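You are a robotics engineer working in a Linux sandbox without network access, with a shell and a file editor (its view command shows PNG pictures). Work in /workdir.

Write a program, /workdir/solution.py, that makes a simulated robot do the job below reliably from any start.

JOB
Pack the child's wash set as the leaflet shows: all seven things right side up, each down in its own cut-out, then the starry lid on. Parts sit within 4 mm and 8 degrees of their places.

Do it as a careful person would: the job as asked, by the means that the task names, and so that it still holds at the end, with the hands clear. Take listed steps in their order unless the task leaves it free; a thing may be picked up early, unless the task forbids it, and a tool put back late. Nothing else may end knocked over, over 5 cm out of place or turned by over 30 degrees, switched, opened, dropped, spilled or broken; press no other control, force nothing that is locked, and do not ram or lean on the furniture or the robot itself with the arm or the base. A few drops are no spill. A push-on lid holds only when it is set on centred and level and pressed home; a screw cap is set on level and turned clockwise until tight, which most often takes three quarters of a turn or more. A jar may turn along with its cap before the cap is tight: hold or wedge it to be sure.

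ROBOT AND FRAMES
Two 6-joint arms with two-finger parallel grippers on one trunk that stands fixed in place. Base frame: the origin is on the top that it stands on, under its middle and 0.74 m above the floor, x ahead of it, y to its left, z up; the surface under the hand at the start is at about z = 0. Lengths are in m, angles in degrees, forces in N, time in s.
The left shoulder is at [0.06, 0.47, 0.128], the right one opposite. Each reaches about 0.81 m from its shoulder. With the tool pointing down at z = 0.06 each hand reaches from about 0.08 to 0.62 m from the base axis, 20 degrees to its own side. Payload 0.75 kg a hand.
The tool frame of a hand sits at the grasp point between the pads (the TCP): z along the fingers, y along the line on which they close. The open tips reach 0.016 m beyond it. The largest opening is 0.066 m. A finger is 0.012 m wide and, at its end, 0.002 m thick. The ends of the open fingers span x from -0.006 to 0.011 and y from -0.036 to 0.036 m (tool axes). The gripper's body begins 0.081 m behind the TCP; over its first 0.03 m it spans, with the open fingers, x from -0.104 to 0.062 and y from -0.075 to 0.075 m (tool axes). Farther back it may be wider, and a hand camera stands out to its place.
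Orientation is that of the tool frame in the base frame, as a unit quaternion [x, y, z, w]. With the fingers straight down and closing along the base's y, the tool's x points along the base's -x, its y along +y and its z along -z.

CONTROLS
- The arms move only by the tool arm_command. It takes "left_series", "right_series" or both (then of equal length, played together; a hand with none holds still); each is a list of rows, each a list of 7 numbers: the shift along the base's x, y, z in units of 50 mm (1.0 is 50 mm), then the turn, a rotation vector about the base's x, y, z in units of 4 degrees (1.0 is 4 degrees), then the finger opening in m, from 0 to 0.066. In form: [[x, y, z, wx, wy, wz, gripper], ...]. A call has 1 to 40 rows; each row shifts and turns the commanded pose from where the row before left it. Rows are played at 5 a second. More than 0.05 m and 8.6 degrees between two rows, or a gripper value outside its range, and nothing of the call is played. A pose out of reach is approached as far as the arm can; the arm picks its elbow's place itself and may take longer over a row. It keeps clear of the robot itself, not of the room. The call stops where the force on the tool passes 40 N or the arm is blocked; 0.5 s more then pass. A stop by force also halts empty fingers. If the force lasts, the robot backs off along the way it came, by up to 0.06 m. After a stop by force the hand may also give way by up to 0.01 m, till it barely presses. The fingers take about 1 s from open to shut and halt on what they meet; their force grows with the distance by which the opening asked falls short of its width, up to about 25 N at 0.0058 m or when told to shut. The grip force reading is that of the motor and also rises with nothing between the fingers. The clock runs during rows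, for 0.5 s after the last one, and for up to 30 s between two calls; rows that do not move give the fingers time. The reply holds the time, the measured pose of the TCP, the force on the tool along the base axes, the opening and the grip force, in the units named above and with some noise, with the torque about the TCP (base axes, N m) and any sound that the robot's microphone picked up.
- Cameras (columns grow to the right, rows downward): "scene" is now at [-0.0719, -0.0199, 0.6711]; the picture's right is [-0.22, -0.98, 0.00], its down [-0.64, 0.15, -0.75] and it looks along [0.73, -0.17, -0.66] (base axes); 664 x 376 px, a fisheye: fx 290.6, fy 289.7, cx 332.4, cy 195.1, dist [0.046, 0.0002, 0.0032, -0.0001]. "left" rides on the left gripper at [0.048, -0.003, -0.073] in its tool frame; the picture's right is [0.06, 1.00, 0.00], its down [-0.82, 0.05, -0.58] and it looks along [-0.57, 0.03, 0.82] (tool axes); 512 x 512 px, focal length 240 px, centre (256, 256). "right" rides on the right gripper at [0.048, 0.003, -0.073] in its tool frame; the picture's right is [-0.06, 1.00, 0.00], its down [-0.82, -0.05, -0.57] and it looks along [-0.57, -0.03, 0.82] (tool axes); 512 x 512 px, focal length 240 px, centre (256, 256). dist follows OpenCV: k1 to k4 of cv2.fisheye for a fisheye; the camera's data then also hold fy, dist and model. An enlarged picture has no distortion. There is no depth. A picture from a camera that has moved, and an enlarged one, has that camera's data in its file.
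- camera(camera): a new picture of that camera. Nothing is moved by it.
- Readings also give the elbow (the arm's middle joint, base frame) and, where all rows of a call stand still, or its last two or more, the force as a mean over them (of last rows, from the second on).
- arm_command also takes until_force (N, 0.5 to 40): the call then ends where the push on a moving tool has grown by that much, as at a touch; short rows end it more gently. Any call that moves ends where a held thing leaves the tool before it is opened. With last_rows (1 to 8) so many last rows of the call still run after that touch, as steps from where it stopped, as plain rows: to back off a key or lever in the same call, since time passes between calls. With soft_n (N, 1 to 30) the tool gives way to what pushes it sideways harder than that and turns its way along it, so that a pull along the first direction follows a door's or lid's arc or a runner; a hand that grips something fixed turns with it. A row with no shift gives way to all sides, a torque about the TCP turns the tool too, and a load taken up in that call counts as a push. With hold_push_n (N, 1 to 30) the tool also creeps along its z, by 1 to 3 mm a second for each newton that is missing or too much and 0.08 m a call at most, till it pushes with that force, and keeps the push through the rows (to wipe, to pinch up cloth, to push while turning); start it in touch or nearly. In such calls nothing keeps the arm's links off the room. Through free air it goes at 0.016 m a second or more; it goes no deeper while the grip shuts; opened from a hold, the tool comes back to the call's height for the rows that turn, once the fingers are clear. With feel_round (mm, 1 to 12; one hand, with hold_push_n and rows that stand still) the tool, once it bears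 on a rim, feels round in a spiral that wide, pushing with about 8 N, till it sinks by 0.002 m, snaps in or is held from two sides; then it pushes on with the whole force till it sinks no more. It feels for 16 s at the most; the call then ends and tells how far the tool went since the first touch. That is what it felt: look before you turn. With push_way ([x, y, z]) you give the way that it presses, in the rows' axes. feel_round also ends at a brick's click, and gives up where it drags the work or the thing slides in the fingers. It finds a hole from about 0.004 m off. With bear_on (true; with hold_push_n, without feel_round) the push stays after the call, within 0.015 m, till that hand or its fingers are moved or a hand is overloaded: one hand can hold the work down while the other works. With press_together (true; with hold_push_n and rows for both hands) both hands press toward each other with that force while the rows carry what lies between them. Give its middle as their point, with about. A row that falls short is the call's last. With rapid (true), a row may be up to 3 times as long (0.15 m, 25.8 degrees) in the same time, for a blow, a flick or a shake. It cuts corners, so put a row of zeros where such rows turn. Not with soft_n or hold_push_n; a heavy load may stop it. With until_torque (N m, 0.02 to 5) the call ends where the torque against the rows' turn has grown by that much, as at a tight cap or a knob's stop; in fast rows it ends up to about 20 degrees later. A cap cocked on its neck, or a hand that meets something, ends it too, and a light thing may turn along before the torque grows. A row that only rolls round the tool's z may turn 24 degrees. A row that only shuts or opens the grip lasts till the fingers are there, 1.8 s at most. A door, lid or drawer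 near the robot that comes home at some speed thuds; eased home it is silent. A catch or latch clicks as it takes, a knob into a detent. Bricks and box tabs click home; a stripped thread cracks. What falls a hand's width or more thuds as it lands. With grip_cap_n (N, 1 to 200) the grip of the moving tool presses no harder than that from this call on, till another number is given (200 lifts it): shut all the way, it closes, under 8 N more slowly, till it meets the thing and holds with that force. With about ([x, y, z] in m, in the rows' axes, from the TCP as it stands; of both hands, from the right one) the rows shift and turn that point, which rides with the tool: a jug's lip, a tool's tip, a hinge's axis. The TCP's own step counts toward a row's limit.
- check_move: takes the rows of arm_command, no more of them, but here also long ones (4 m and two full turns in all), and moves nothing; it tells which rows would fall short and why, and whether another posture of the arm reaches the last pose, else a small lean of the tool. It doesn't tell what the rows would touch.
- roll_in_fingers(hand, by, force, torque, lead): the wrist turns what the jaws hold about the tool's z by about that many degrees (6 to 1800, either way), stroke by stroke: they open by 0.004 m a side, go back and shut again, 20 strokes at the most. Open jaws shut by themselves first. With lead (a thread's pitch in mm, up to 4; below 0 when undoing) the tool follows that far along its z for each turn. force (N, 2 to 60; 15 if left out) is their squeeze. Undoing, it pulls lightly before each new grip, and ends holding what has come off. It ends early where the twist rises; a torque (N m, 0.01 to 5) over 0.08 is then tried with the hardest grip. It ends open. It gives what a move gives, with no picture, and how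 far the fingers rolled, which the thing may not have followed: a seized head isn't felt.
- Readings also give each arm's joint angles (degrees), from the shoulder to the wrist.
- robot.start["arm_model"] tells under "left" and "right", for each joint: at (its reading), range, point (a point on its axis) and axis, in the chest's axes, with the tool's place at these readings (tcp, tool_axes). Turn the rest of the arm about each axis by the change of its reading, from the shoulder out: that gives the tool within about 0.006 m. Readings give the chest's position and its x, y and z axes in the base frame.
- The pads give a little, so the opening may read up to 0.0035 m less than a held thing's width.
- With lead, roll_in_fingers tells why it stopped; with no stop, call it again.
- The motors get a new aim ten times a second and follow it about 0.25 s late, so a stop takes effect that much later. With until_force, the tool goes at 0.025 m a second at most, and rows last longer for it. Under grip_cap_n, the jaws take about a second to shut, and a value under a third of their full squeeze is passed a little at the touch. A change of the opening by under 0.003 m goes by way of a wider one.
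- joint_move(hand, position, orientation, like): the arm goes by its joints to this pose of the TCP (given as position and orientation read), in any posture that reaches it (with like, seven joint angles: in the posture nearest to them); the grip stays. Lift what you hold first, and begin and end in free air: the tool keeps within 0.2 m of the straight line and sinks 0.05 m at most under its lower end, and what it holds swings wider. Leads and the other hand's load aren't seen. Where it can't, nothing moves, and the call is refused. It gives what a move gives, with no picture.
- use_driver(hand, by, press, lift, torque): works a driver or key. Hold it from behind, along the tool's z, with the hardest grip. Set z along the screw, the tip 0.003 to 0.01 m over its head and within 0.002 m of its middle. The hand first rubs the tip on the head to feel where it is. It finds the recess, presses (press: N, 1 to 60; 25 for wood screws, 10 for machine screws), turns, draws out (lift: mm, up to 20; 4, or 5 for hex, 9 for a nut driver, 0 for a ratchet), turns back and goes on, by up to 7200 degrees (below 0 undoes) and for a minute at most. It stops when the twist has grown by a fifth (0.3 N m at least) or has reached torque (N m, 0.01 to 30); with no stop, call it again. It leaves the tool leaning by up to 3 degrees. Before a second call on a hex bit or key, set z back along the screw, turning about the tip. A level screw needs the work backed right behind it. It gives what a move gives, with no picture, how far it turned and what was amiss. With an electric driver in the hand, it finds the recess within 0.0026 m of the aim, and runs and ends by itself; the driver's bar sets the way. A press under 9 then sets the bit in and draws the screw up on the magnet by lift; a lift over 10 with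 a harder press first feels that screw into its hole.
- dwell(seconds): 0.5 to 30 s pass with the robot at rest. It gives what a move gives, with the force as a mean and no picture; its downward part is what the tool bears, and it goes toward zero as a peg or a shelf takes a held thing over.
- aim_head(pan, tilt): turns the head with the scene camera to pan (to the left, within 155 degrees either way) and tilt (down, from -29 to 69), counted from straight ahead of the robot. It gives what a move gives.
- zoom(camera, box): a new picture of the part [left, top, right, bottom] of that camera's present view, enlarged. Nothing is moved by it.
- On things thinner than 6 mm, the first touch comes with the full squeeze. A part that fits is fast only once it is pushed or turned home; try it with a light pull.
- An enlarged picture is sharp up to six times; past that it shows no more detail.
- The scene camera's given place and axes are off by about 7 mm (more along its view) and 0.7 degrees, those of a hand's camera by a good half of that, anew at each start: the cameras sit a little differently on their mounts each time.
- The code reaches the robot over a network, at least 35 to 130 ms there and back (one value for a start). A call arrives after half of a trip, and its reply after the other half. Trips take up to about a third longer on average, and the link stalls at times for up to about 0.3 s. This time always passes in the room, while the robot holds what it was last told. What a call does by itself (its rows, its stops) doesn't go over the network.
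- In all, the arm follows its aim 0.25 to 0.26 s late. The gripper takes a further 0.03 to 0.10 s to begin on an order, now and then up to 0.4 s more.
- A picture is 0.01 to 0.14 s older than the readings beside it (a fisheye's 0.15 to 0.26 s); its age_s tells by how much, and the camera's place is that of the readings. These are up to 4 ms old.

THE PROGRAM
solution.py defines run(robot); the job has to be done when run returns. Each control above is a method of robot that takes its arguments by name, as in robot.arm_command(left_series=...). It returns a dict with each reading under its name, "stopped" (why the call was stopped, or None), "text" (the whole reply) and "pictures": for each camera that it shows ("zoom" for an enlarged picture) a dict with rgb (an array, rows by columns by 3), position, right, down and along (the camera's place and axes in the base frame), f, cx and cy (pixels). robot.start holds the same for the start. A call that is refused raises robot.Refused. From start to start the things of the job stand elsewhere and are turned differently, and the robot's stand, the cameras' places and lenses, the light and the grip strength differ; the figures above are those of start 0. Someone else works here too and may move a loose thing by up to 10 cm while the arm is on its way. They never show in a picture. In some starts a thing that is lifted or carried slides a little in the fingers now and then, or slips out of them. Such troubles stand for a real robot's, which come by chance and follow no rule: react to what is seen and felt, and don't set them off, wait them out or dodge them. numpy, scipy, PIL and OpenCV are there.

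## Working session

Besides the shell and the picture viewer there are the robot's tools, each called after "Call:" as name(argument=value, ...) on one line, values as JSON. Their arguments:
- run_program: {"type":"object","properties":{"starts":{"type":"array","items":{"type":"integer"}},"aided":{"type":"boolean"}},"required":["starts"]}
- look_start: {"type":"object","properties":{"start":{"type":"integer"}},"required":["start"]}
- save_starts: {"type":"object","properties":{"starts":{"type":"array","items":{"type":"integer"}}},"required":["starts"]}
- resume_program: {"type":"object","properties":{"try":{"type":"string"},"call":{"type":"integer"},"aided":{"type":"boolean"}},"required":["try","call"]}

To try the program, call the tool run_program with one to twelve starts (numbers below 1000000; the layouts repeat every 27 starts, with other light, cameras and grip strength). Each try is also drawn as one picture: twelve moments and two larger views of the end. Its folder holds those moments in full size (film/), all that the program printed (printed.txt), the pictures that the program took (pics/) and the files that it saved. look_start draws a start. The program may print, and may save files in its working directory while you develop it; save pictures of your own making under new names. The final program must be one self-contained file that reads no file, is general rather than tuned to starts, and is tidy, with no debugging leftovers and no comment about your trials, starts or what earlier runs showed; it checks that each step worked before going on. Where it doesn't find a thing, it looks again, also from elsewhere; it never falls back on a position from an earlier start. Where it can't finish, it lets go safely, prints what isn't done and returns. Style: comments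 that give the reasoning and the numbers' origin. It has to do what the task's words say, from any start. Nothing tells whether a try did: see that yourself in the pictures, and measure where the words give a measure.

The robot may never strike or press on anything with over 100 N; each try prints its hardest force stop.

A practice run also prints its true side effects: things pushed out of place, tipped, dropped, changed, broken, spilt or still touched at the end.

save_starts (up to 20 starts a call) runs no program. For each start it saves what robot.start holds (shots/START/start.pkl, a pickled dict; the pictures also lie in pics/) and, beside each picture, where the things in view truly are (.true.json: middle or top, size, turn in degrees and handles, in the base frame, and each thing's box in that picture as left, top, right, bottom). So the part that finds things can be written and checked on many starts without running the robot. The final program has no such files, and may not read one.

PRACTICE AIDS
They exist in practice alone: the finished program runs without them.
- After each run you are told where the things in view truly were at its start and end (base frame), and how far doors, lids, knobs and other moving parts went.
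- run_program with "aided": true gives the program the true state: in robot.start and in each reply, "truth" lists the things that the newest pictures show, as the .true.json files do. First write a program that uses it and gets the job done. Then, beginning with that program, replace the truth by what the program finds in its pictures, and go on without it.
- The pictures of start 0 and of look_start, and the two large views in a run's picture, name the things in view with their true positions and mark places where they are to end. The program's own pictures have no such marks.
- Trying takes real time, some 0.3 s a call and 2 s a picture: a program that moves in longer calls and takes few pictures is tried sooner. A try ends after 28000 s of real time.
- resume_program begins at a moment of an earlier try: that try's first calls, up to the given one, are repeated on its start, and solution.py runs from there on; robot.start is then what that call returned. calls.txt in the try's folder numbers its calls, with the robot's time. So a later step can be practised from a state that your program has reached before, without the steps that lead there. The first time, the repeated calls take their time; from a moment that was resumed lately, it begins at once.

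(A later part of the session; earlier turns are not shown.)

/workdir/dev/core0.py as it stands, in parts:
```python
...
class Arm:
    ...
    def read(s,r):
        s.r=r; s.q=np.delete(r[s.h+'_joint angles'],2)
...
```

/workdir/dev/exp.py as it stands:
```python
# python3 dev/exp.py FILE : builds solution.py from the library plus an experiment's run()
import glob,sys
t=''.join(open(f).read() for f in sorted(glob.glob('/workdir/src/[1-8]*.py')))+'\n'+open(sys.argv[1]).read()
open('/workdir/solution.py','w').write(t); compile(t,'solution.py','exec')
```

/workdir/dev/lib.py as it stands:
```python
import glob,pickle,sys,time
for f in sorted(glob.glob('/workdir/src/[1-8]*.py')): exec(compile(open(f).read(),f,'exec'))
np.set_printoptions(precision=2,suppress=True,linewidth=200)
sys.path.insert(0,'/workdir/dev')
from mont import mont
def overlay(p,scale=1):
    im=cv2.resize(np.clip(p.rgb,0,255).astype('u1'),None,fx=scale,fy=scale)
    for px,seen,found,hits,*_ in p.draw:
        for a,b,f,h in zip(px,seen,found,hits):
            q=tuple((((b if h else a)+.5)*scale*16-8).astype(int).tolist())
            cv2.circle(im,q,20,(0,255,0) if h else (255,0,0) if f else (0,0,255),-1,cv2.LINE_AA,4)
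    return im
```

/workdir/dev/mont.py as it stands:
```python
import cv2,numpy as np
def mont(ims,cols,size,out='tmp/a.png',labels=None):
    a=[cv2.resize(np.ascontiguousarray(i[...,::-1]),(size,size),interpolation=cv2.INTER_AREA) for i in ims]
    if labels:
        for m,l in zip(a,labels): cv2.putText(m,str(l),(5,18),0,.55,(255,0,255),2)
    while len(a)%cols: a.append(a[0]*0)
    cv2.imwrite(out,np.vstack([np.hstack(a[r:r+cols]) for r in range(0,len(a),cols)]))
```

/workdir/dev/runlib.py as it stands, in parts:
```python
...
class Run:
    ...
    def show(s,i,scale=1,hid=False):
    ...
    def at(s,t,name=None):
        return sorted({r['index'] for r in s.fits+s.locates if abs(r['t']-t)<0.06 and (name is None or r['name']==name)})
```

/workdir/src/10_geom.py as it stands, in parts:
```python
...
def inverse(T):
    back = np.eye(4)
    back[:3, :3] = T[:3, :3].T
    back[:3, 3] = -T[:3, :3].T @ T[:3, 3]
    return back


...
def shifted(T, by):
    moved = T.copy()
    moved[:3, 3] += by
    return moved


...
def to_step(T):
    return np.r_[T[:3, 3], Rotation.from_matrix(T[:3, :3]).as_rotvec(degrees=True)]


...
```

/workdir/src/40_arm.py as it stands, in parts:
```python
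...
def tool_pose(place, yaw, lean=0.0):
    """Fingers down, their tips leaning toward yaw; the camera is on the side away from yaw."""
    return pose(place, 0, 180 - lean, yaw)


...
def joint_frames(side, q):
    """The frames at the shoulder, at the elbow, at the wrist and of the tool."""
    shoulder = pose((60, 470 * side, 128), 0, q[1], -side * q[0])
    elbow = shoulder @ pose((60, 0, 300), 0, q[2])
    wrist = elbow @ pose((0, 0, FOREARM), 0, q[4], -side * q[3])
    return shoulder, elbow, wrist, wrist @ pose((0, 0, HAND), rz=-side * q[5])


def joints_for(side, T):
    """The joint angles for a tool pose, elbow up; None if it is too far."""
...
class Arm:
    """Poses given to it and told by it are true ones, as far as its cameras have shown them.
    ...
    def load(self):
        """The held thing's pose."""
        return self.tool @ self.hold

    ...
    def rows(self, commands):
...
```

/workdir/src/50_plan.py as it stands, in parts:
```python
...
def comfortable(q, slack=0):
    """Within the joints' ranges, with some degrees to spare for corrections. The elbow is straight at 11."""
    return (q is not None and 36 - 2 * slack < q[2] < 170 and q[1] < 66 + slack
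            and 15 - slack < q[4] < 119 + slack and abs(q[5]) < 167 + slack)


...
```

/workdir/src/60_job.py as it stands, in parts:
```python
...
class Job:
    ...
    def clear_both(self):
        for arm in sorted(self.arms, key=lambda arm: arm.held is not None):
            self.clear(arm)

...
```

```bash
cd /workdir; cat runs/018_start48/log.txt runs/018_start48/calls.txt; python3 - <<'EOF'
import pickle
for s in range(27):
    st=pickle.load(open(f'/workdir/shots/{s}/start.pkl','rb')); print(s,st['left_position'],st['left_joint angles'],st['right_position'],st['right_joint angles'])
EOF
```

```text
   0.9 travel left [300.0 380.0 300.0] via None gap 26.44 of 8 rows 6
   4.2 travel right [300.0 -420.0 300.0] via None gap 124.53 of 8 rows 21
   4.2 travel right [300.0 -420.0 300.0] via None gap 124.53 of 8 rows 21
1 0.9 s joint_move
2 3.2 s arm_command
3 4.2 s joint_move
0 [0.3699, 0.1929, 0.2132] [41.8, 11.9, 0.0, 77.4, 0.0, 92.0, 41.4] [0.337, -0.098, 0.2124] [53.3, 22.5, 0.0, 61.7, 0.1, 97.1, 52.7]
1 [0.2892, 0.2048, 0.2802] [49.2, -0.1, 0.0, 80.1, 0.0, 101.1, 48.9] [0.3348, -0.1089, 0.2125] [52.7, 20.1, 0.0, 65.4, 0.1, 95.7, 52.2]
2 [0.3738, 0.3149, 0.2566] [26.3, -0.8, 0.0, 85.6, 0.0, 96.4, 26.2] [0.2857, -0.0338, 0.2621] [62.6, 35.6, 0.0, 29.9, 0.1, 115.9, 62.2]
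3 [0.2712, 0.2285, 0.3215] [48.8, -4.1, 0.0, 76.7, 0.0, 108.4, 48.6] [0.3452, -0.066, 0.212] [54.8, 30.8, 0.0, 48.4, 0.1, 102.2, 54.2]
4 [0.3084, 0.1734, 0.2433] [50.0, 6.3, 0.0, 79.2, 0.1, 95.8, 49.7] [0.3317, -0.1172, 0.2134] [52.4, 18.2, 0.0, 68.3, 0.0, 94.7, 51.9]
5 [0.3175, 0.274, 0.307] [37.3, -4.3, 0.0, 79.9, -0.1, 105.5, 37.2] [0.3481, -0.047, 0.2114] [55.8, 36.7, 0.0, 38.2, 0.1, 106.5, 55.2]
6 [0.368, 0.1963, 0.2122] [41.6, 11.2, 0.0, 78.6, 0.1, 91.6, 41.2] [0.3323, -0.1172, 0.2448] [52.4, 19.0, 0.0, 60.9, -0.1, 101.1, 52.0]
7 [0.3067, 0.2849, 0.2625] [36.9, -8.6, 0.0, 93.2, 0.0, 96.7, 36.7] [0.2864, -0.0206, 0.2114] [63.2, 33.7, 0.0, 43.6, 0.1, 104.2, 62.8]
8 [0.3068, 0.3268, 0.3293] [30.2, -10.5, 0.0, 82.0, 0.0, 109.4, 30.2] [0.2871, 0.0061, 0.2118] [64.5, 44.9, 0.0, 23.1, 0.1, 113.3, 63.9]
9 [0.3032, 0.1832, 0.2822] [49.7, 5.2, 0.0, 73.2, 0.0, 102.8, 49.5] [0.3479, -0.0469, 0.2118] [55.7, 36.7, 0.0, 38.2, 0.1, 106.5, 55.2]
10 [0.3326, 0.1188, 0.2128] [52.2, 18.1, 0.0, 68.5, 0.0, 94.8, 51.8] [0.3049, -0.1791, 0.2778] [49.9, 5.8, 0.0, 73.3, 0.0, 102.0, 49.5]
11 [0.2822, 0.3095, 0.3396] [35.8, -11.8, 0.0, 81.2, 0.0, 111.6, 35.7] [0.3943, -0.4699, 0.202] [0.0, -3.7, 0.0, 99.3, 0.0, 85.6, -0.3]
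12 [0.415, 0.3059, 0.213] [24.8, 6.9, 0.0, 84.3, 0.0, 90.0, 24.6] [0.3473, -0.0549, 0.2107] [55.3, 34.1, 0.0, 42.9, 0.1, 104.4, 54.8]
13 [0.3822, 0.3067, 0.2515] [26.9, 1.3, 0.0, 84.0, 0.0, 95.9, 26.6] [0.3895, -0.6216, 0.2046] [-24.7, 1.8, 0.0, 92.3, -0.1, 87.5, -24.4]
14 [0.298, 0.3374, 0.3291] [29.1, -12.9, 0.0, 84.4, 0.0, 109.5, 29.0] [0.2871, -0.0118, 0.2114] [63.6, 36.5, 0.0, 38.6, 0.1, 106.3, 63.2]
15 [0.2968, 0.1939, 0.2816] [49.4, 2.6, 0.0, 76.6, 0.0, 101.9, 49.2] [0.3455, -0.0627, 0.2115] [54.9, 31.7, 0.0, 46.9, 0.1, 102.8, 54.5]
16 [0.3251, 0.3244, 0.307] [28.8, -8.4, 0.0, 84.2, -0.1, 105.2, 28.6] [0.2857, -0.0189, 0.2122] [63.4, 33.9, 0.0, 42.9, 0.1, 104.4, 62.8]
17 [0.3215, 0.3881, 0.2686] [17.4, -15.0, 0.0, 98.3, 0.0, 97.8, 17.3] [0.3951, -0.4704, 0.2022] [-0.1, -3.7, 0.0, 99.3, -0.1, 85.5, 0.2]
18 [0.3451, 0.0691, 0.2122] [54.5, 29.9, 0.0, 49.9, 0.1, 101.5, 54.0] [0.369, -0.1942, 0.2133] [41.8, 11.6, 0.0, 77.8, 0.0, 91.9, 41.3]
19 [0.3231, 0.1415, 0.2127] [51.3, 12.8, 0.0, 76.2, 0.1, 92.1, 50.9] [0.2726, -0.0925, 0.2641] [60.6, 17.1, 0.0, 60.0, 0.1, 104.1, 60.2]
20 [0.3062, 0.1775, 0.2725] [49.9, 6.1, 0.0, 73.9, 0.0, 101.2, 49.7] [0.3457, -0.0623, 0.2118] [55.0, 31.8, 0.0, 46.8, 0.1, 102.8, 54.4]
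21 [0.3127, 0.3393, 0.2479] [27.4, -13.4, 0.0, 100.8, 0.0, 93.7, 27.2] [0.2865, 0.0002, 0.211] [64.3, 41.4, 0.0, 29.6, 0.1, 110.4, 63.7]
22 [0.3365, 0.2484, 0.2752] [38.7, 0.6, 0.0, 80.3, 0.0, 100.4, 38.5] [0.3444, -0.0708, 0.2331] [54.5, 30.7, 0.0, 44.3, 0.1, 106.2, 53.8]
23 [0.3084, 0.1741, 0.2635] [50.0, 6.6, 0.0, 74.9, 0.0, 99.7, 49.7] [0.3299, -0.1231, 0.2463] [52.1, 17.8, 0.0, 62.5, 0.1, 101.0, 51.7]
24 [0.2927, 0.3003, 0.3341] [36.1, -9.6, 0.0, 80.1, 0.0, 110.6, 36.0] [0.3948, -0.47, 0.2023] [0.1, -3.7, 0.0, 99.3, -0.1, 85.5, -0.4]
25 [0.3762, 0.1812, 0.2126] [42.4, 14.5, 0.0, 73.9, 0.1, 92.9, 42.2] [0.3372, -0.0984, 0.2112] [53.3, 22.4, 0.0, 62.1, 0.0, 96.8, 52.7]
26 [0.3623, 0.2075, 0.2136] [40.9, 8.7, 0.0, 81.7, 0.1, 90.8, 40.6] [0.3214, -0.1432, 0.2139] [51.3, 12.4, 0.0, 76.6, 0.0, 92.2, 50.8]
```

Call:
save_starts(starts=[48])

```text
shots/48: start.pkl, pics/000_scene.true.json, pics/000_right.true.json, pics/000_left.true.json
```

```bash
cd /workdir && python3 - <<'EOF'
exec(open('dev/lib.py').read())
st=pickle.load(open(f'/workdir/shots/48/start.pkl','rb')); print(st['right_position'],st['right_joint angles'])
class R: start=st
a=Arm(R,'right'); print(a.joints)
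EOF
cat runs/018_start48/printed.txt | head -30
```

```text
[0.2867, 0.0074, 0.2118] [64.6, 45.9, 0.0, 21.0, 0.1, 114.3, 64.0]
[ 64.59  45.79  21.18   0.02 114.31  64.14]
time 4.2
Traceback (most recent call last):
  File "solution.py", line 2098, in run
    self.attempt(self.calibrate, arm)
    ~~~~~~~~~~~~^^^^^^^^^^^^^^^^^^^^^
  File "solution.py", line 1921, in attempt
    step(*arguments)
    ~~~~^^^^^^^^^^^^
  File "solution.py", line 1970, in calibrate
    self.clear_both()
    ~~~~~~~~~~~~~~~^^
  File "solution.py", line 1954, in clear_both
    self.clear(arm)
    ~~~~~~~~~~^^^^^
  File "solution.py", line 1950, in clear
    self.park(arm)
    ~~~~~~~~~^^^^^
  File "solution.py", line 1933, in park
    travel(arm, goal, self.table)
    ~~~~~~^^^^^^^^^^^^^^^^^^^^^^^
  File "solution.py", line 1600, in travel
    arm.follow(best)
    ~~~~~~~~~~^^^^^^
  File "solution.py", line 1124, in follow
    self.play(commands + commands[-1:])     # a still row, so that the reply finds it at rest
    ~~~~~~~~~^^^^^^^^^^^^^^^^^^^^^^^^^^
  File "solution.py", line 1097, in play
    rows = self.rows(commands)
  File "solution.py", line 1087, in rows
    rows, last = [], joint_frames(self.side, self.command)[3]
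```

```bash
cd /workdir && for s in 39 42 43 46 49; do echo == $s; grep -v settle runs/018_start$s/log.txt | grep -B4 -E "lost sight" | cut -c1-170; done
```

```text
== 39
 135.9 MOVE balm tin left 2.36 True lean 27.97 opening 52 goal [379.7 -138.0 5.0 0.0 0.0 74.6]
 135.9 travel left [461.8 434.8 95.5] via [300.0 200.0 95.5] gap 18.87 of 8 rows 23
 142.2 sight balm tin 0.71 0.97 35 [2.3 -8.5 -9.1 0.2 -1.9 -0.1]
 146.5 track balm tin 0.19 7 [-1.4 -0.5 0.3 0.2 0.1 0.0]
 146.5 SETBACK I lost sight of the balm tin
== 42
 118.5 MOVE tooth gel carton left 0.63 True lean 15.83 opening 48 goal [393.7 -22.8 5.0 0.0 0.0 -83.4]
 118.5 travel left [357.4 462.6 94.7] via None gap 49.37 of 8 rows 13
 123.9 sight tooth gel carton 0.85 0.93 101 [-1.1 5.2 0.2 0.1 0.7 -0.1]
 126.9 track tooth gel carton 0.00 0 [0.0 0.0 0.0 0.0 0.0 0.0]
 126.9 SETBACK I lost sight of the tooth gel carton
== 43
 174.1 travel left [203.3 408.4 93.2] via None gap 18.23 of 8 rows 10
 185.1 sight shampoo 0.82 1.00 162 [-10.3 5.6 1.5 -0.8 2.3 -1.2]
 193.3 track shampoo 1.00 161 [0.9 -0.8 0.2 1.8 1.0 -0.1]
 202.9 track shampoo 0.31 37 [-0.3 -3.7 2.0 -0.5 0.8 -0.9]
 202.9 SETBACK I lost sight of the shampoo
== 46
  95.1 MOVE balm tin left 1.13 True lean 23.99 opening 52 goal [323.8 -96.3 5.0 0.0 0.0 0.9]
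  95.1 travel left [454.6 65.1 94.7] via None gap 47.97 of 8 rows 16
 102.0 sight balm tin 0.84 0.97 35 [7.3 5.1 1.8 0.3 -0.1 0.5]
 104.1 track balm tin 0.00 0 [0.0 0.0 0.0 0.0 0.0 0.0]
 104.1 SETBACK I lost sight of the balm tin
== 49
  89.0 MOVE balm tin left 0.69 True lean 16.01 opening 52 goal [348.1 -40.3 5.0 0.0 0.0 -29.9]
  89.0 travel left [374.8 406.2 94.5] via None gap 53.43 of 8 rows 9
  94.9 sight balm tin 0.82 1.00 36 [-2.6 -7.4 0.6 -0.9 0.5 -1.3]
  96.9 track balm tin 0.17 6 [0.4 -0.3 -0.5 -0.1 0.1 -0.0]
  96.9 SETBACK I lost sight of the balm tin
--
 101.5 MOVE balm tin left 0.70 True lean 16.01 opening 52 goal [348.1 -40.3 5.0 0.0 0.0 -59.9]
 101.5 travel left [374.7 405.2 94.5] via None gap 53.43 of 8 rows 9
 107.3 sight balm tin 0.84 0.97 35 [-3.8 -4.8 -0.8 -1.0 1.1 4.0]
 110.5 track balm tin 0.19 7 [0.9 0.3 -0.4 -0.0 0.2 -0.0]
 110.5 SETBACK I lost sight of the balm tin
```

```bash
cd /workdir && cat > tmp/g5.py <<'EOF'
exec(open('/workdir/dev/runlib.py').read())
ims=[];lab=[]
for a in sys.argv[3:]:
    if '_' in a: r=Run(a); continue
    for i in (r.at(float(a)) if a[0]!='i' else [int(a[1:])]): ims.append(r.show(i)); lab.append(r.dir[-2:]+' '+a)
mont(ims,int(sys.argv[2]),int(sys.argv[1]),labels=lab)
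EOF
cp tmp/g5.py dev/vv.py; python3 dev/vv.py 320 4 018_start39 142.2 146.5 018_start42 123.9 126.9 018_start43 193.3 202.9 018_start46 102.0 104.1 018_start49 94.9 96.9 107.3 110.5
```

```text
(no output)
```

View /workdir/tmp/a.png

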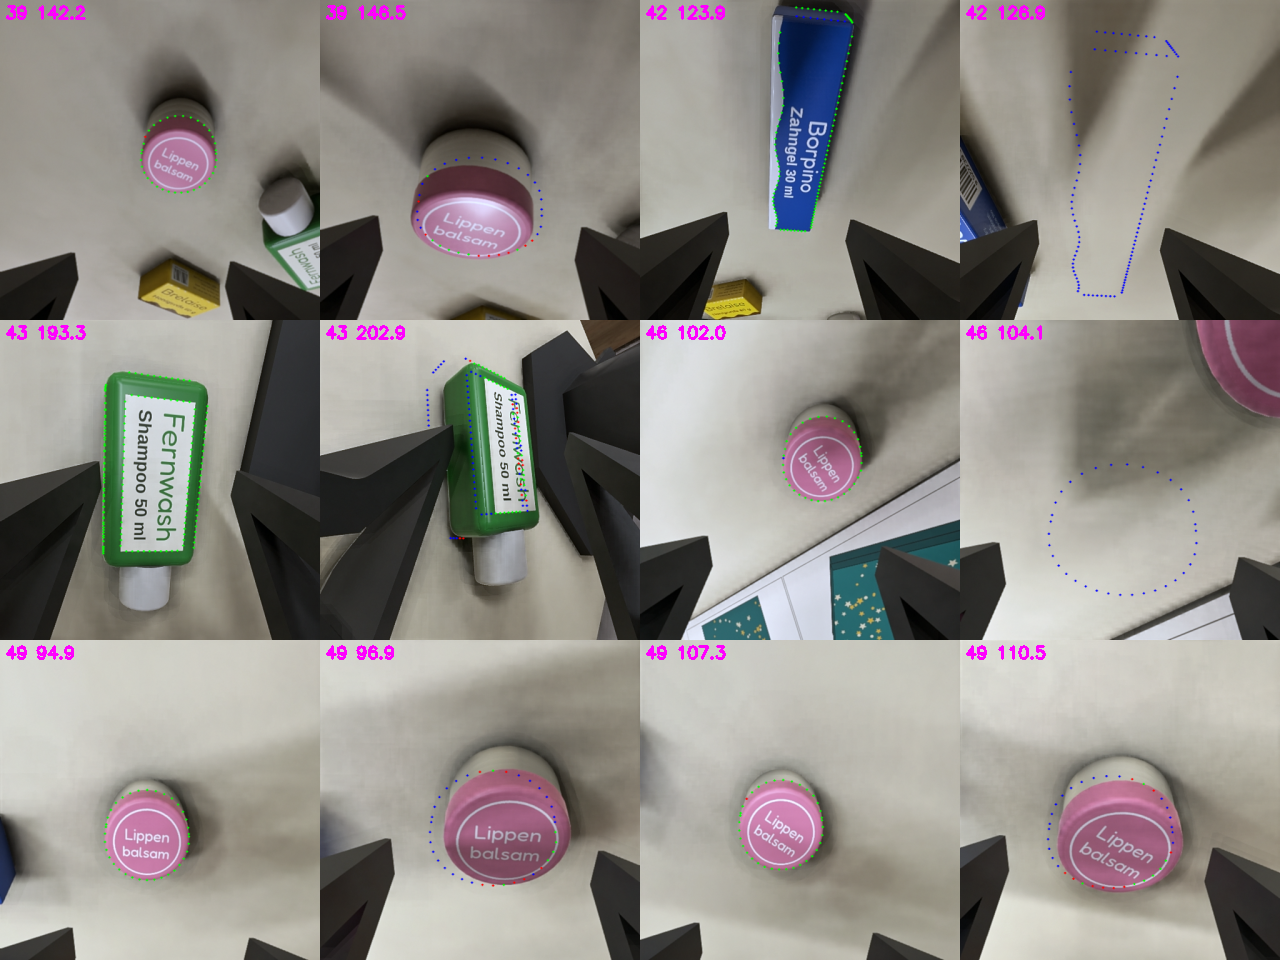

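```bash
cd /workdir && grep -v search runs/018_start43/log.txt | awk '$1>170 && $1<420' | grep -v -E " held | box " | cut -c1-150 | head -120
```

```text
 174.1 MOVE shampoo left 1.82 False lean 16.01 opening 48 goal [100.0 -80.0 0.0 0.0 0.0 60.0]
 174.1 travel left [203.3 408.4 93.2] via None gap 18.23 of 8 rows 10
 185.1 sight shampoo 0.82 1.00 162 [-10.3 5.6 1.5 -0.8 2.3 -1.2]
 187.0    settle [-4.8 -0.1 -11.1 -0.6]
 188.8    settle [-2.2 -0.2 -8.8 0.4]
 190.4    settle [-0.9 -0.8 -6.5 -0.0]
 191.9    settle [0.3 -0.3 -4.3 0.4]
 193.3 track shampoo 1.00 161 [0.9 -0.8 0.2 1.8 1.0 -0.1]
 194.8    settle [1.4 -0.8 -15.9 -0.3]
 196.9    settle [3.2 0.2 -16.9 0.7]
 198.9    settle [1.0 1.1 -17.3 0.3]
 200.9    settle [0.4 2.1 -18.9 0.8]
 202.9 track shampoo 0.31 37 [-0.3 -3.7 2.0 -0.5 0.8 -0.9]
 202.9 SETBACK I lost sight of the shampoo
 204.7 travel left [300.0 380.0 300.0] via None gap 33.75 of 8 rows 14
 208.5 MOVE shampoo left 2.98 False lean 18.06 opening 48 goal [100.0 -80.0 0.0 0.0 0.0 60.0]
 208.5 travel left [205.2 400.3 95.7] via None gap 15.46 of 8 rows 22
 221.5 sight shampoo 0.79 1.00 137 [-13.4 5.2 1.6 0.6 1.9 -0.8]
 223.8    settle [-3.2 2.4 -18.5 -2.4]
 225.8    settle [-4.6 0.6 -18.2 -2.1]
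 227.8    settle [-5.0 1.4 -17.6 -1.5]
 229.8    settle [-5.0 1.4 -16.9 -1.6]
 231.8 track shampoo 0.99 135 [0.3 -0.9 0.4 -0.2 0.5 -0.3]
 233.4    settle [-8.9 2.5 -28.6 -1.1]
 236.0    settle [-8.0 2.2 -27.7 -1.2]
 238.7    settle [-6.5 1.4 -26.5 -1.0]
 241.1    settle [-5.8 0.5 -25.8 -1.4]
 243.5 track shampoo 1.00 137 [0.3 -0.3 1.1 -0.5 0.4 -0.1]
 245.3    settle [-11.0 -0.1 -28.8 -0.1]
 247.9    settle [-5.8 -0.7 -26.8 -0.7]
 250.3    settle [-4.8 0.5 -25.7 -0.6]
 252.7    settle [-5.1 0.5 -25.4 -0.2]
 256.8 gripped shampoo 0.10 [0.5 0.7 -25.1 -6.2 -5.1 -0.2]
 256.8 SETBACK the fingers closed to 0 mm on the shampoo
 259.2 travel left [300.0 380.0 300.0] via None gap 21.04 of 8 rows 22
 264.6 MOVE shampoo left 3.03 False lean 14.98 opening 48 goal [140.0 80.0 0.0 0.0 0.0 30.0]
 264.6 travel left [213.4 394.7 94.9] via None gap 16.47 of 8 rows 10
 285.6 sight shampoo 0.79 0.98 150 [-9.2 5.2 4.9 1.2 3.5 -0.0]
 288.1    settle [-2.8 -1.0 -26.6 0.4]
 290.6    settle [0.5 -0.9 -28.0 2.3]
 293.2    settle [-0.5 -1.0 -28.7 4.6]
 295.8    settle [-0.2 0.4 -30.9 4.9]
 298.4 SETBACK the left arm was stopped: stopped in row 10 (left hand): the force on the tool passed its limit at 40 N (the readings are from after th
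 299.2 travel left [300.0 380.0 300.0] via [300.0 200.0 300.0] gap 13.06 of 5.25 rows 35
 307.4 MOVE shampoo left 3.57 False lean 36.37 opening 48 goal [100.0 -160.0 0.0 0.0 0.0 90.0]
 307.4 travel left [200.1 412.7 94.7] via None gap 13.53 of 8 rows 22
 330.2 sight shampoo 0.70 0.99 135 [-16.9 4.8 3.4 0.4 2.3 -1.2]
 330.2 MOVE shampoo left 3.50 False lean 15.00 opening 48 goal [260.0 200.0 0.0 -0.0 -0.0 -120.0]
 330.2 travel left [202.4 420.9 98.3] via [300.0 200.0 98.3] gap 19.28 of 8 rows 32
 339.1 sight shampoo 0.79 1.00 127 [5.2 1.7 -1.4 1.5 0.5 -0.1]
 341.4    settle [0.9 0.6 2.4 0.9]
 342.6    settle [1.0 0.0 0.6 0.1]
 342.6 track shampoo 1.00 127 [0.8 -0.9 1.3 -0.3 0.2 -0.1]
 344.0    settle [1.2 1.0 -9.2 0.3]
 345.6    settle [1.4 -0.2 -7.5 0.5]
 347.0    settle [0.6 0.3 -5.5 0.5]
 348.4    settle [-0.1 -1.2 -4.0 -0.1]
 349.9 track shampoo 0.97 157 [1.1 -1.1 1.6 -1.6 -0.7 -0.2]
 351.6    settle [-0.7 -0.7 -6.1 -0.0]
 353.1    settle [1.6 0.9 -4.3 0.1]
 354.5    settle [1.2 -0.4 -4.7 0.3]
 355.9    settle [1.9 0.8 -3.3 0.4]
 358.8 gripped shampoo 39.00 [2.4 -1.6 -4.9 -4.0 -3.3 0.2]
 360.9 travel left [247.7 180.3 103.1] via None gap 18.38 of 8 rows 27
 369.4    settle [2.2 1.0 0.4 0.8]
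 370.6    settle [0.8 -0.6 0.7 0.2]
 372.1   down 8 -0.34
 373.5   down 2 1.50
 374.9   down -4 5.94
 377.9 travel left [300.0 380.0 300.0] via None gap 33.41 of 8 rows 20
 383.0 MOVE shampoo left 1.64 True lean 23.99 opening 58 goal [386.0 -39.3 5.0 0.0 0.0 -1.7]
 383.0 travel left [273.3 216.0 92.8] via None gap 36.20 of 8 rows 12
 388.3 sight shampoo 0.79 1.00 127 [5.3 -8.0 -1.6 -0.4 -1.2 -1.6]
 390.4    settle [-0.1 -4.7 0.0 -1.1]
 391.8    settle [1.8 -3.1 0.7 -0.3]
 393.0    settle [1.3 -0.7 -0.0 0.1]
 394.2    settle [-0.5 -1.3 0.3 -0.6]
 395.4 track shampoo 1.00 127 [-0.5 1.0 0.9 -0.1 -0.4 -0.1]
 397.0    settle [-0.4 -2.2 -1.7 -1.1]
 398.2    settle [1.1 -1.4 -1.2 -0.2]
 399.4    settle [-0.6 -0.4 -2.0 -0.3]
 399.4 track shampoo 1.00 127 [0.1 -0.3 0.5 0.2 -0.2 -0.1]
 399.4    settle [-0.9 -0.2 -1.5 -0.4]
 400.8    settle [-0.9 0.0 -2.0 -0.2]
 402.0    settle [0.6 0.8 -1.8 -0.1]
 403.2    settle [-0.5 0.4 -1.8 -0.2]
 404.6 gripped shampoo 38.90 [0.1 -0.7 -1.7 -0.0 -1.0 -0.2]
 406.6 travel left [368.5 -38.8 94.9] via None gap 16.00 of 8 rows 39
 416.3   lined 3.35 [1.7 -2.4 35.2 0.9 1.8 -1.2]
 418.1    settle [5.4 0.4 7.0 1.2]
 419.7    settle [1.0 1.5 -1.6 0.5]
```

```bash
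cd /workdir && cat > tmp/g1.py <<'EOF'
exec(open('/workdir/dev/runlib.py').read())
r=Run('018_start43')
M=[m for m in r.moves if m[1]=='left']
for m in M:
    if 180<m[0]<360 and len(m[3])<9: 
        T=joint_frames(1,m[5])[3]; print('%.1f'%m[0],'want',m[3][-1],'miss',(m[5]-m[3][-1]),'bias',m[6][:3],m[10],T[:3,3].round())
EOF
python3 tmp/g1.py | cut -c1-220; grep error runs/018_start43/log.txt; ls runs/018_start43/film
```

```text
187.0 want [  8.35 -21.94 151.05  14.44  60.12  47.31] miss [ 0.28 -1.46 -1.76 -0.81  2.45  1.92] bias [ 0.02  0.12 -0.18] [0.4, -0.8, 2.5] [204. 406.  58.]
188.8 want [  8.93 -18.51 148.87  13.64  62.57  48.91] miss [ 0.2  -0.75 -1.55 -0.59  2.43  0.66] bias [-0.08  0.52  0.22] [-5.0, -0.1, -1.1] [203. 406.  55.]
190.4 want [  9.34 -14.95 146.66  13.04  65.    50.25] miss [-0.01 -0.49 -1.12 -0.48  2.06  0.86] bias [-0.14  0.77  0.62] [-5.2, 0.7, 0.2] [203. 406.  52.]
191.9 want [  9.7  -12.09 144.84  12.56  67.06  51.48] miss [-0.01 -0.26 -0.7  -0.21  1.54  0.2 ] bias [-0.14  0.94  1.  ] [-5.5, 2.7, -0.2] [203. 405.  50.]
193.3 want [  9.79 -10.02 143.55  12.35  68.6   52.19] miss [ 0.05 -0.24 -0.4  -0.01  0.95  0.38] bias [-0.13  1.03  1.23] [-4.8, 2.1, -1.0] [203. 405.  48.]
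194.8 want [  8.43 -15.59 151.61  15.09  55.38  45.98] miss [ 0.33  2.17 -4.84 -1.74  8.7   3.69] bias [-0.15  1.1   1.36] [5.2, -2.1, -1.5] [202. 406.  41.]
196.9 want [  8.99  -4.44 144.29  13.34  64.08  49.54] miss [ 0.33  1.51 -4.11 -0.84  8.49  2.35] bias [-0.26  0.7   1.5 ] [-4.8, 0.9, 1.4] [203. 405.  40.]
198.9 want [  9.05   5.56 137.65  12.51  72.57  52.45] miss [-0.23  1.3  -3.55  0.11  7.7   1.74] bias [-0.37  0.3   1.5 ] [-5.2, 0.7, 2.3] [208. 404.  38.]
200.9 want [  8.32  14.34 132.12  12.62  80.27  53.96] miss [ 0.02  0.9  -3.02  0.4   7.32  1.7 ] bias [-0.29 -0.1   1.5 ] [-5.5, -0.2, 2.2] [210. 402.  38.]
202.9 want [  7.5   22.77 127.22  13.02  87.59  55.57] miss [-0.11 -0.1  -2.2   0.51  6.95  0.93] bias [-0.3 -0.4  1.5] [-6.8, 0.4, 6.3] [212. 403.  38.]
204.7 want [ 10.47  19.97 120.88  16.51 100.69  60.04] miss [ 0.11  0.24 -1.92  1.07  6.34  1.29] bias [-0.26 -0.36  1.5 ] [-0.5, 0.7, -5.2] [226. 380.  87.]
223.8 want [  16.19  -16.41  146.75    9.74   64.96 -121.32] miss [-0.74 -8.34  1.17  0.97  0.46  1.31] bias [-0.27 -0.36  1.25] [1.0, 1.1, 2.6] [197. 397.  67.]
225.8 want [  14.88  -16.    146.75   10.71   65.42 -123.08] miss [-1.19 -7.63  0.66  0.69  0.63  0.64] bias [-0.02  0.04  0.86] [-4.7, -0.8, -1.6] [199. 399.  66.]
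227.8 want [  13.86  -15.2   146.36   11.39   66.05 -124.47] miss [-0.82 -7.32  0.59  0.64  0.44  0.37] bias [0.38 0.44 0.64] [-5.2, 1.2, -0.1] [200. 398.  66.]
229.8 want [  12.95  -14.67  146.13   12.04   66.49 -125.77] miss [-0.68 -6.99  0.57  0.58  0.36  0.63] bias [0.65 0.84 0.44] [-4.3, 1.5, -0.8] [200. 398.  65.]
231.8 want [  12.13  -14.18  145.95   12.61   66.85 -126.97] miss [-0.7  -6.56  0.18  0.31  0.38  0.78] bias [0.88 1.24 0.25] [-5.0, -0.6, -1.7] [202. 399.  65.]
233.4 want [  15.32  -13.    148.86   10.44   59.81 -123.74] miss [-1.21 -9.91 -0.09  0.74  2.69 -0.07] bias [1.11 1.5  0.19] [1.1, -0.3, 3.2] [201. 399.  57.]
236.0 want [  14.01  -10.15  147.28   11.18   62.5  -125.03] miss [-1.18 -9.18 -0.36  0.73  2.5  -0.22] bias [1.5  1.5  0.22] [-4.4, 0.7, 1.2] [202. 399.  56.]
238.7 want [  12.69   -6.81  145.34   11.91   64.99 -126.66] miss [-1.03 -9.11 -0.03  0.55  2.35 -0.16] bias [1.5  1.5  0.34] [-4.5, 0.4, -0.3] [201. 400.  55.]
241.1 want [  11.62   -3.63  143.5    12.47   67.34 -127.98] miss [-1.05 -9.14  0.23  0.39  2.21  0.22] bias [1.5  1.5  0.35] [-5.5, -0.4, -0.7] [202. 401.  54.]
243.5 want [  10.78   -0.75  141.82   12.86   69.55 -129.  ] miss [-0.75 -9.04  0.05  0.36  2.3   0.09] bias [1.5  1.5  0.27] [-2.8, -0.5, 0.6] [203. 401.  54.]
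245.3 want [  14.69  -13.28  148.84   10.82   60.05 -124.78] miss [-1.54 -9.53 -0.47  0.1   2.82 -0.96] bias [1.5  1.5  0.26] [5.7, -0.8, -1.0] [204. 402.  58.]
247.9 want [  14.1   -10.36  147.09   10.92   62.87 -124.89] miss [-0.98 -8.93 -0.25 -0.08  2.76  0.03] bias [1.5  1.5  0.41] [-4.8, 0.8, -2.0] [200. 402.  56.]
250.3 want [  13.91   -6.18  144.62   10.84   65.63 -124.76] miss [-0.3  -9.39  0.2  -0.14  2.31  0.71] bias [1.5 1.5 0.5] [-4.4, 2.5, 1.1] [200. 401.  55.]
252.7 want [  13.86   -3.27  142.72   10.7    67.94 -124.42] miss [-0.41 -9.21  0.27 -0.05  2.13  0.16] bias [1.5  1.5  0.43] [-4.0, 2.7, 0.9] [201. 400.  54.]
255.2 want [  13.72   -0.68  141.04   10.65   70.07 -124.22] miss [-0.62 -8.81  0.12  0.    1.94 -0.07] bias [1.5  1.5  0.34] [-5.3, 1.9, 0.3] [204. 400.  54.]
259.2 want [  13.98  -11.92  137.95   10.59   77.38 -122.35] miss [-0.45 -7.11 -1.58  0.06  1.75  0.22] bias [1.5 1.5 0.3] [-0.3, 0.9, -4.7] [217. 395. 105.]
288.1 want [ 29.8  -14.46 143.79  -3.28  66.81  78.69] miss [-0.15  3.35 -7.14 -0.28 11.71 -0.71] bias [1.38 0.7  1.1 ] [4.0, -3.4, -0.4] [209. 399.  77.]
290.6 want [ 30.44   0.25 134.99  -3.56  78.52  79.28] miss [ 0.3   1.89 -5.58 -0.29 10.97  0.05] bias [1.43 0.3  1.5 ] [-4.5, 4.0, -0.6] [208. 397.  76.]
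293.2 want [ 30.95  13.7  127.26  -3.85  89.49  82.63] miss [-0.03  0.9  -4.21 -0.35 10.03  0.01] bias [ 1.33 -0.1   1.5 ] [-4.7, 4.7, 1.3] [212. 396.  74.]
295.8 want [ 31.33  25.38 121.07  -4.2   99.52  91.9 ] miss [-0.43 -0.47 -2.64  0.22  9.06  0.38] bias [ 1.34 -0.4   1.5 ] [-4.7, 3.2, 1.7] [213. 394.  72.]
341.4 want [  5.67 -19.85 148.57   9.56  60.93  46.48] miss [ 0.28 -0.03  0.55  0.08 -0.84 -0.84] bias [0.48 0.08 0.61] [0.4, -0.9, 3.9] [212. 425.  45.]
342.6 want [  5.67 -21.01 149.3    9.63  60.09  46.33] miss [ 0.24 -0.04  0.17 -0.14 -0.08  0.24] bias [0.38 0.09 0.43] [6.0, -0.4, -1.4] [212. 426.  47.]
344.0 want [  5.13 -16.4  150.34  10.38  55.75  44.59] miss [ 0.68 -2.8  -0.2  -0.46  1.99  0.93] bias [0.3  0.1  0.37] [-0.2, -1.0, 3.8] [212. 425.  39.]
345.6 want [  5.38 -13.82 148.63   9.93  57.74  45.43] miss [ 0.44 -2.28 -0.18 -0.59  1.74  0.6 ] bias [0.07 0.5  0.44] [-4.9, 0.1, 0.6] [213. 426.  37.]
347.0 want [  5.86 -11.75 147.13   9.34  59.48  46.57] miss [ 0.38 -1.75 -0.07 -0.3   1.09  0.23] bias [-0.13  0.9   0.5 ] [-5.3, 1.6, -1.1] [214. 426.  35.]
348.4 want [  6.09 -10.54 146.23   9.04  60.57  47.2 ] miss [-0.44 -1.27  0.01 -0.05  0.71 -0.22] bias [-0.26  1.3   0.52] [-4.0, 0.3, -0.3] [216. 427.  33.]
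349.9 want [  6.08  -9.71 145.65   8.99  61.28  47.35] miss [ 0.23 -1.24  0.12 -0.07  0.68  0.13] bias [-0.11  1.5   0.52] [-4.2, 0.4, 0.4] [215. 425.  33.]
351.6 want [  4.49 -17.87 150.97  10.91  55.11  43.26] miss [ 0.04 -1.78 -0.24 -0.44  1.17  0.54] bias [-0.19  1.5   0.48] [5.4, -1.8, -0.1] [215. 427.  38.]
353.1 want [  4.81 -16.39 149.95  10.48  56.28  44.04] miss [ 0.26 -1.32 -0.05 -0.01  1.12  0.33] bias [-0.2   1.5   0.56] [-4.5, 2.4, -1.5] [213. 426.  36.]
354.5 want [  4.66 -14.99 149.02  10.47  57.4   44.07] miss [-0.13 -1.6   0.06 -0.09  1.03 -0.18] bias [-0.29  1.5   0.58] [-5.2, -0.4, -0.5] [214. 427.  36.]
355.9 want [  4.63 -13.73 148.16  10.38  58.43  44.25] miss [ 0.3  -1.22  0.17 -0.03  0.75  0.08] bias [-0.25  1.5   0.56] [-5.5, 2.7, -0.2] [214. 426.  34.]
357.1 want [  4.57 -12.84 147.55  10.35  59.18  44.32] miss [ 0.13 -1.37  0.08  0.03  0.72  0.  ] bias [-0.35  1.5   0.5 ] [-5.2, 0.1, 0.3] [215. 426.  35.]
  46.9    error [-10.6 1.0 2.0] [1.9 1.8 -2.2]
  63.9    error [-7.5 -0.3 4.3] [-2.5 2.0 1.8]
00_0s.png
01_28s.png
02_59s.png
03_99s.png
04_129s.png
05_169s.png
06_222s.png
07_286s.png
08_368s.png
09_513s.png
10_635s.png
11_767s.png
```

```bash
cd /workdir && cat > tmp/e7.py <<'EOF'
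def run(robot):
    job=Job(robot); job.clear_both(); rng=np.random.default_rng(1); out=[]
    for n in range(900):
        a=job.arms[n%4==3]
        while True:
            if n%3: r,az=rng.uniform(100,260),np.radians(rng.uniform(-110,70))*a.side; p=a.shoulder[:2]+r*np.array([np.cos(az),np.sin(az)])
            else: r,az=rng.uniform(60,200),np.radians(rng.uniform(-60,120))*a.side; p=r*np.array([np.cos(az),np.sin(az)])
            T=tool_pose((*p,rng.choice([27,27,40,93])),rng.uniform(-180,180),rng.choice([0,8,16,24,36,-8,-16,-24])); q=joints_for(a.side,T)
            if comfortable(q): break
        last=joint_frames(a.side,a.command)[3]; rows=[]; op=rng.choice([40,66])
        path=[joint_frames(a.side,a.command+(qq-a.command))[3] for qq in np.linspace(a.command,joints_for(a.side,shifted(T,[0,0,60])) if joints_for(a.side,shifted(T,[0,0,60])) is not None else q,5)[1:]]+[T]
        for U in path:
            step=np.r_[(U-last)[:3,3],to_step(U@inverse(last))[3:]]; rows.append((step/[50,50,50,4,4,4]).tolist()+[op/1000]); last=U
        r=robot.check_move(**{a.hand+'_series':rows}); out.append((a.side,T,q,op,{k:v for k,v in r.items() if k not in('truth','pictures')}))
        if n<12: print(T[:3,3],out[-1][-1])
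    pickle.dump(out,open('checks.pkl','wb'))
EOF
python3 dev/exp.py tmp/e7.py
```

```text
(no output)
```

Call:
run_program(starts=[3], aided=true)

```text
start 3: the program ran to its end; ended at 115 s after 904 calls; force stops 0; side effects: none; picture: runs/020_start3/film.png
truly, at the start (base frame, m): wash set box middle [0.211, 0.038, 0.024], turned 13.0 degrees; toothbrush carton middle [0.427, 0.299, 0.011], turned -67.0 degrees; balm tin middle [0.447, 0.095, 0.011], turned 115.0 degrees; tooth gel carton middle [0.336, 0.42, 0.013], turned -84.0 degrees; travel shampoo middle [0.331, 0.236, 0.013], turned -94.0 degrees; honey soap carton middle [0.542, 0.364, 0.012], turned 148.0 degrees; cream tin middle [0.067, 0.302, 0.012], turned -123.0 degrees; bath boat middle [0.146, 0.234, 0.02], turned -68.0 degrees; starry lid middle [0.423, -0.307, 0.024], turned 78.0 degrees; wash set leaflet middle [0.595, 0.082, 0.133], turned -89.0 degrees
truly, at the end (base frame, m): wash set box middle [0.211, 0.038, 0.024], turned 13.0 degrees; toothbrush carton middle [0.427, 0.299, 0.011], turned -67.0 degrees; balm tin middle [0.447, 0.095, 0.011], turned 115.0 degrees; tooth gel carton middle [0.336, 0.42, 0.013], turned -84.0 degrees; travel shampoo middle [0.331, 0.236, 0.013], turned -94.0 degrees; honey soap carton middle [0.542, 0.364, 0.012], turned 148.0 degrees; cream tin middle [0.067, 0.302, 0.012], turned -123.0 degrees; bath boat middle [0.146, 0.234, 0.02], turned -68.0 degrees; starry lid middle [0.423, -0.307, 0.024], turned 78.0 degrees
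[-47.36 122.84  27.  ] {'stopped': None, 'text': 'every row is in reach', 'every row is in reach': ''}
[190.38 575.53  27.  ] {'stopped': None, 'text': "left hand would fall short: row 5 (row 5: the arm would meet the robot's body; short by 0.043 m and 0.0 degrees; no clear posture reaches the last pose from here; it does with the tool turned by [-13.0, 8.0, 2.0] degrees about the base axes)", 'left hand would fall short': "row 5 (row 5: the arm would meet the robot's body; short by 0.043 m and 0.0 degrees; no clear posture reaches the last pose from here; it does with the tool turned by [-13.0, 8.0, 2.0] degrees about the base axes)"}
[154.13 515.17  93.  ] {'stopped': None, 'text': "left hand would fall short: row 5 (row 5: the arm would meet the robot's body; short by 0.022 m and 0.0 degrees; no clear posture reaches the last pose from here)", 'left hand would fall short': "row 5 (row 5: the arm would meet the robot's body; short by 0.022 m and 0.0 degrees; no clear posture reaches the last pose from here)"}
[ 95.23 -37.76  93.  ] {'stopped': None, 'text': 'every row is in reach', 'every row is in reach': ''}
[120.62 352.12  27.  ] {'stopped': None, 'text': 'every row is in reach', 'every row is in reach': ''}
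[176.25 699.12  27.  ] {'stopped': None, 'text': 'every row is in reach', 'every row is in reach': ''}
[ 84.58 -50.99  27.  ] {'stopped': None, 'text': 'every row is in reach', 'every row is in reach': ''}
[ 233.34 -569.28   27.  ] {'stopped': None, 'text': 'every row is in reach', 'every row is in reach': ''}
[162.78 442.74  93.  ] {'stopped': None, 'text': "left hand would fall short: row 5 (row 5: the arm would meet the robot's body; short by 0.014 m and 0.0 degrees; no clear posture reaches the last pose from here; it does with the tool turned by [26.0, -12.0, -9.0] degrees about the base axes)", 'left hand would fall short': "row 5 (row 5: the arm would meet the robot's body; short by 0.014 m and 0.0 degrees; no clear posture reaches the last pose from here; it does with the tool turned by [26.0, -12.0, -9.0] degrees about the base axes)"}
[122.95 130.6   40.  ] {'stopped': None, 'text': 'every row is in reach', 'every row is in reach': ''}
[232.6  413.79  93.  ] {'stopped': None, 'text': 'every row is in reach', 'every row is in reach': ''}
[ 238.14 -579.92   93.  ] {'stopped': None, 'text': 'every row is in reach', 'every row is in reach': ''}
```

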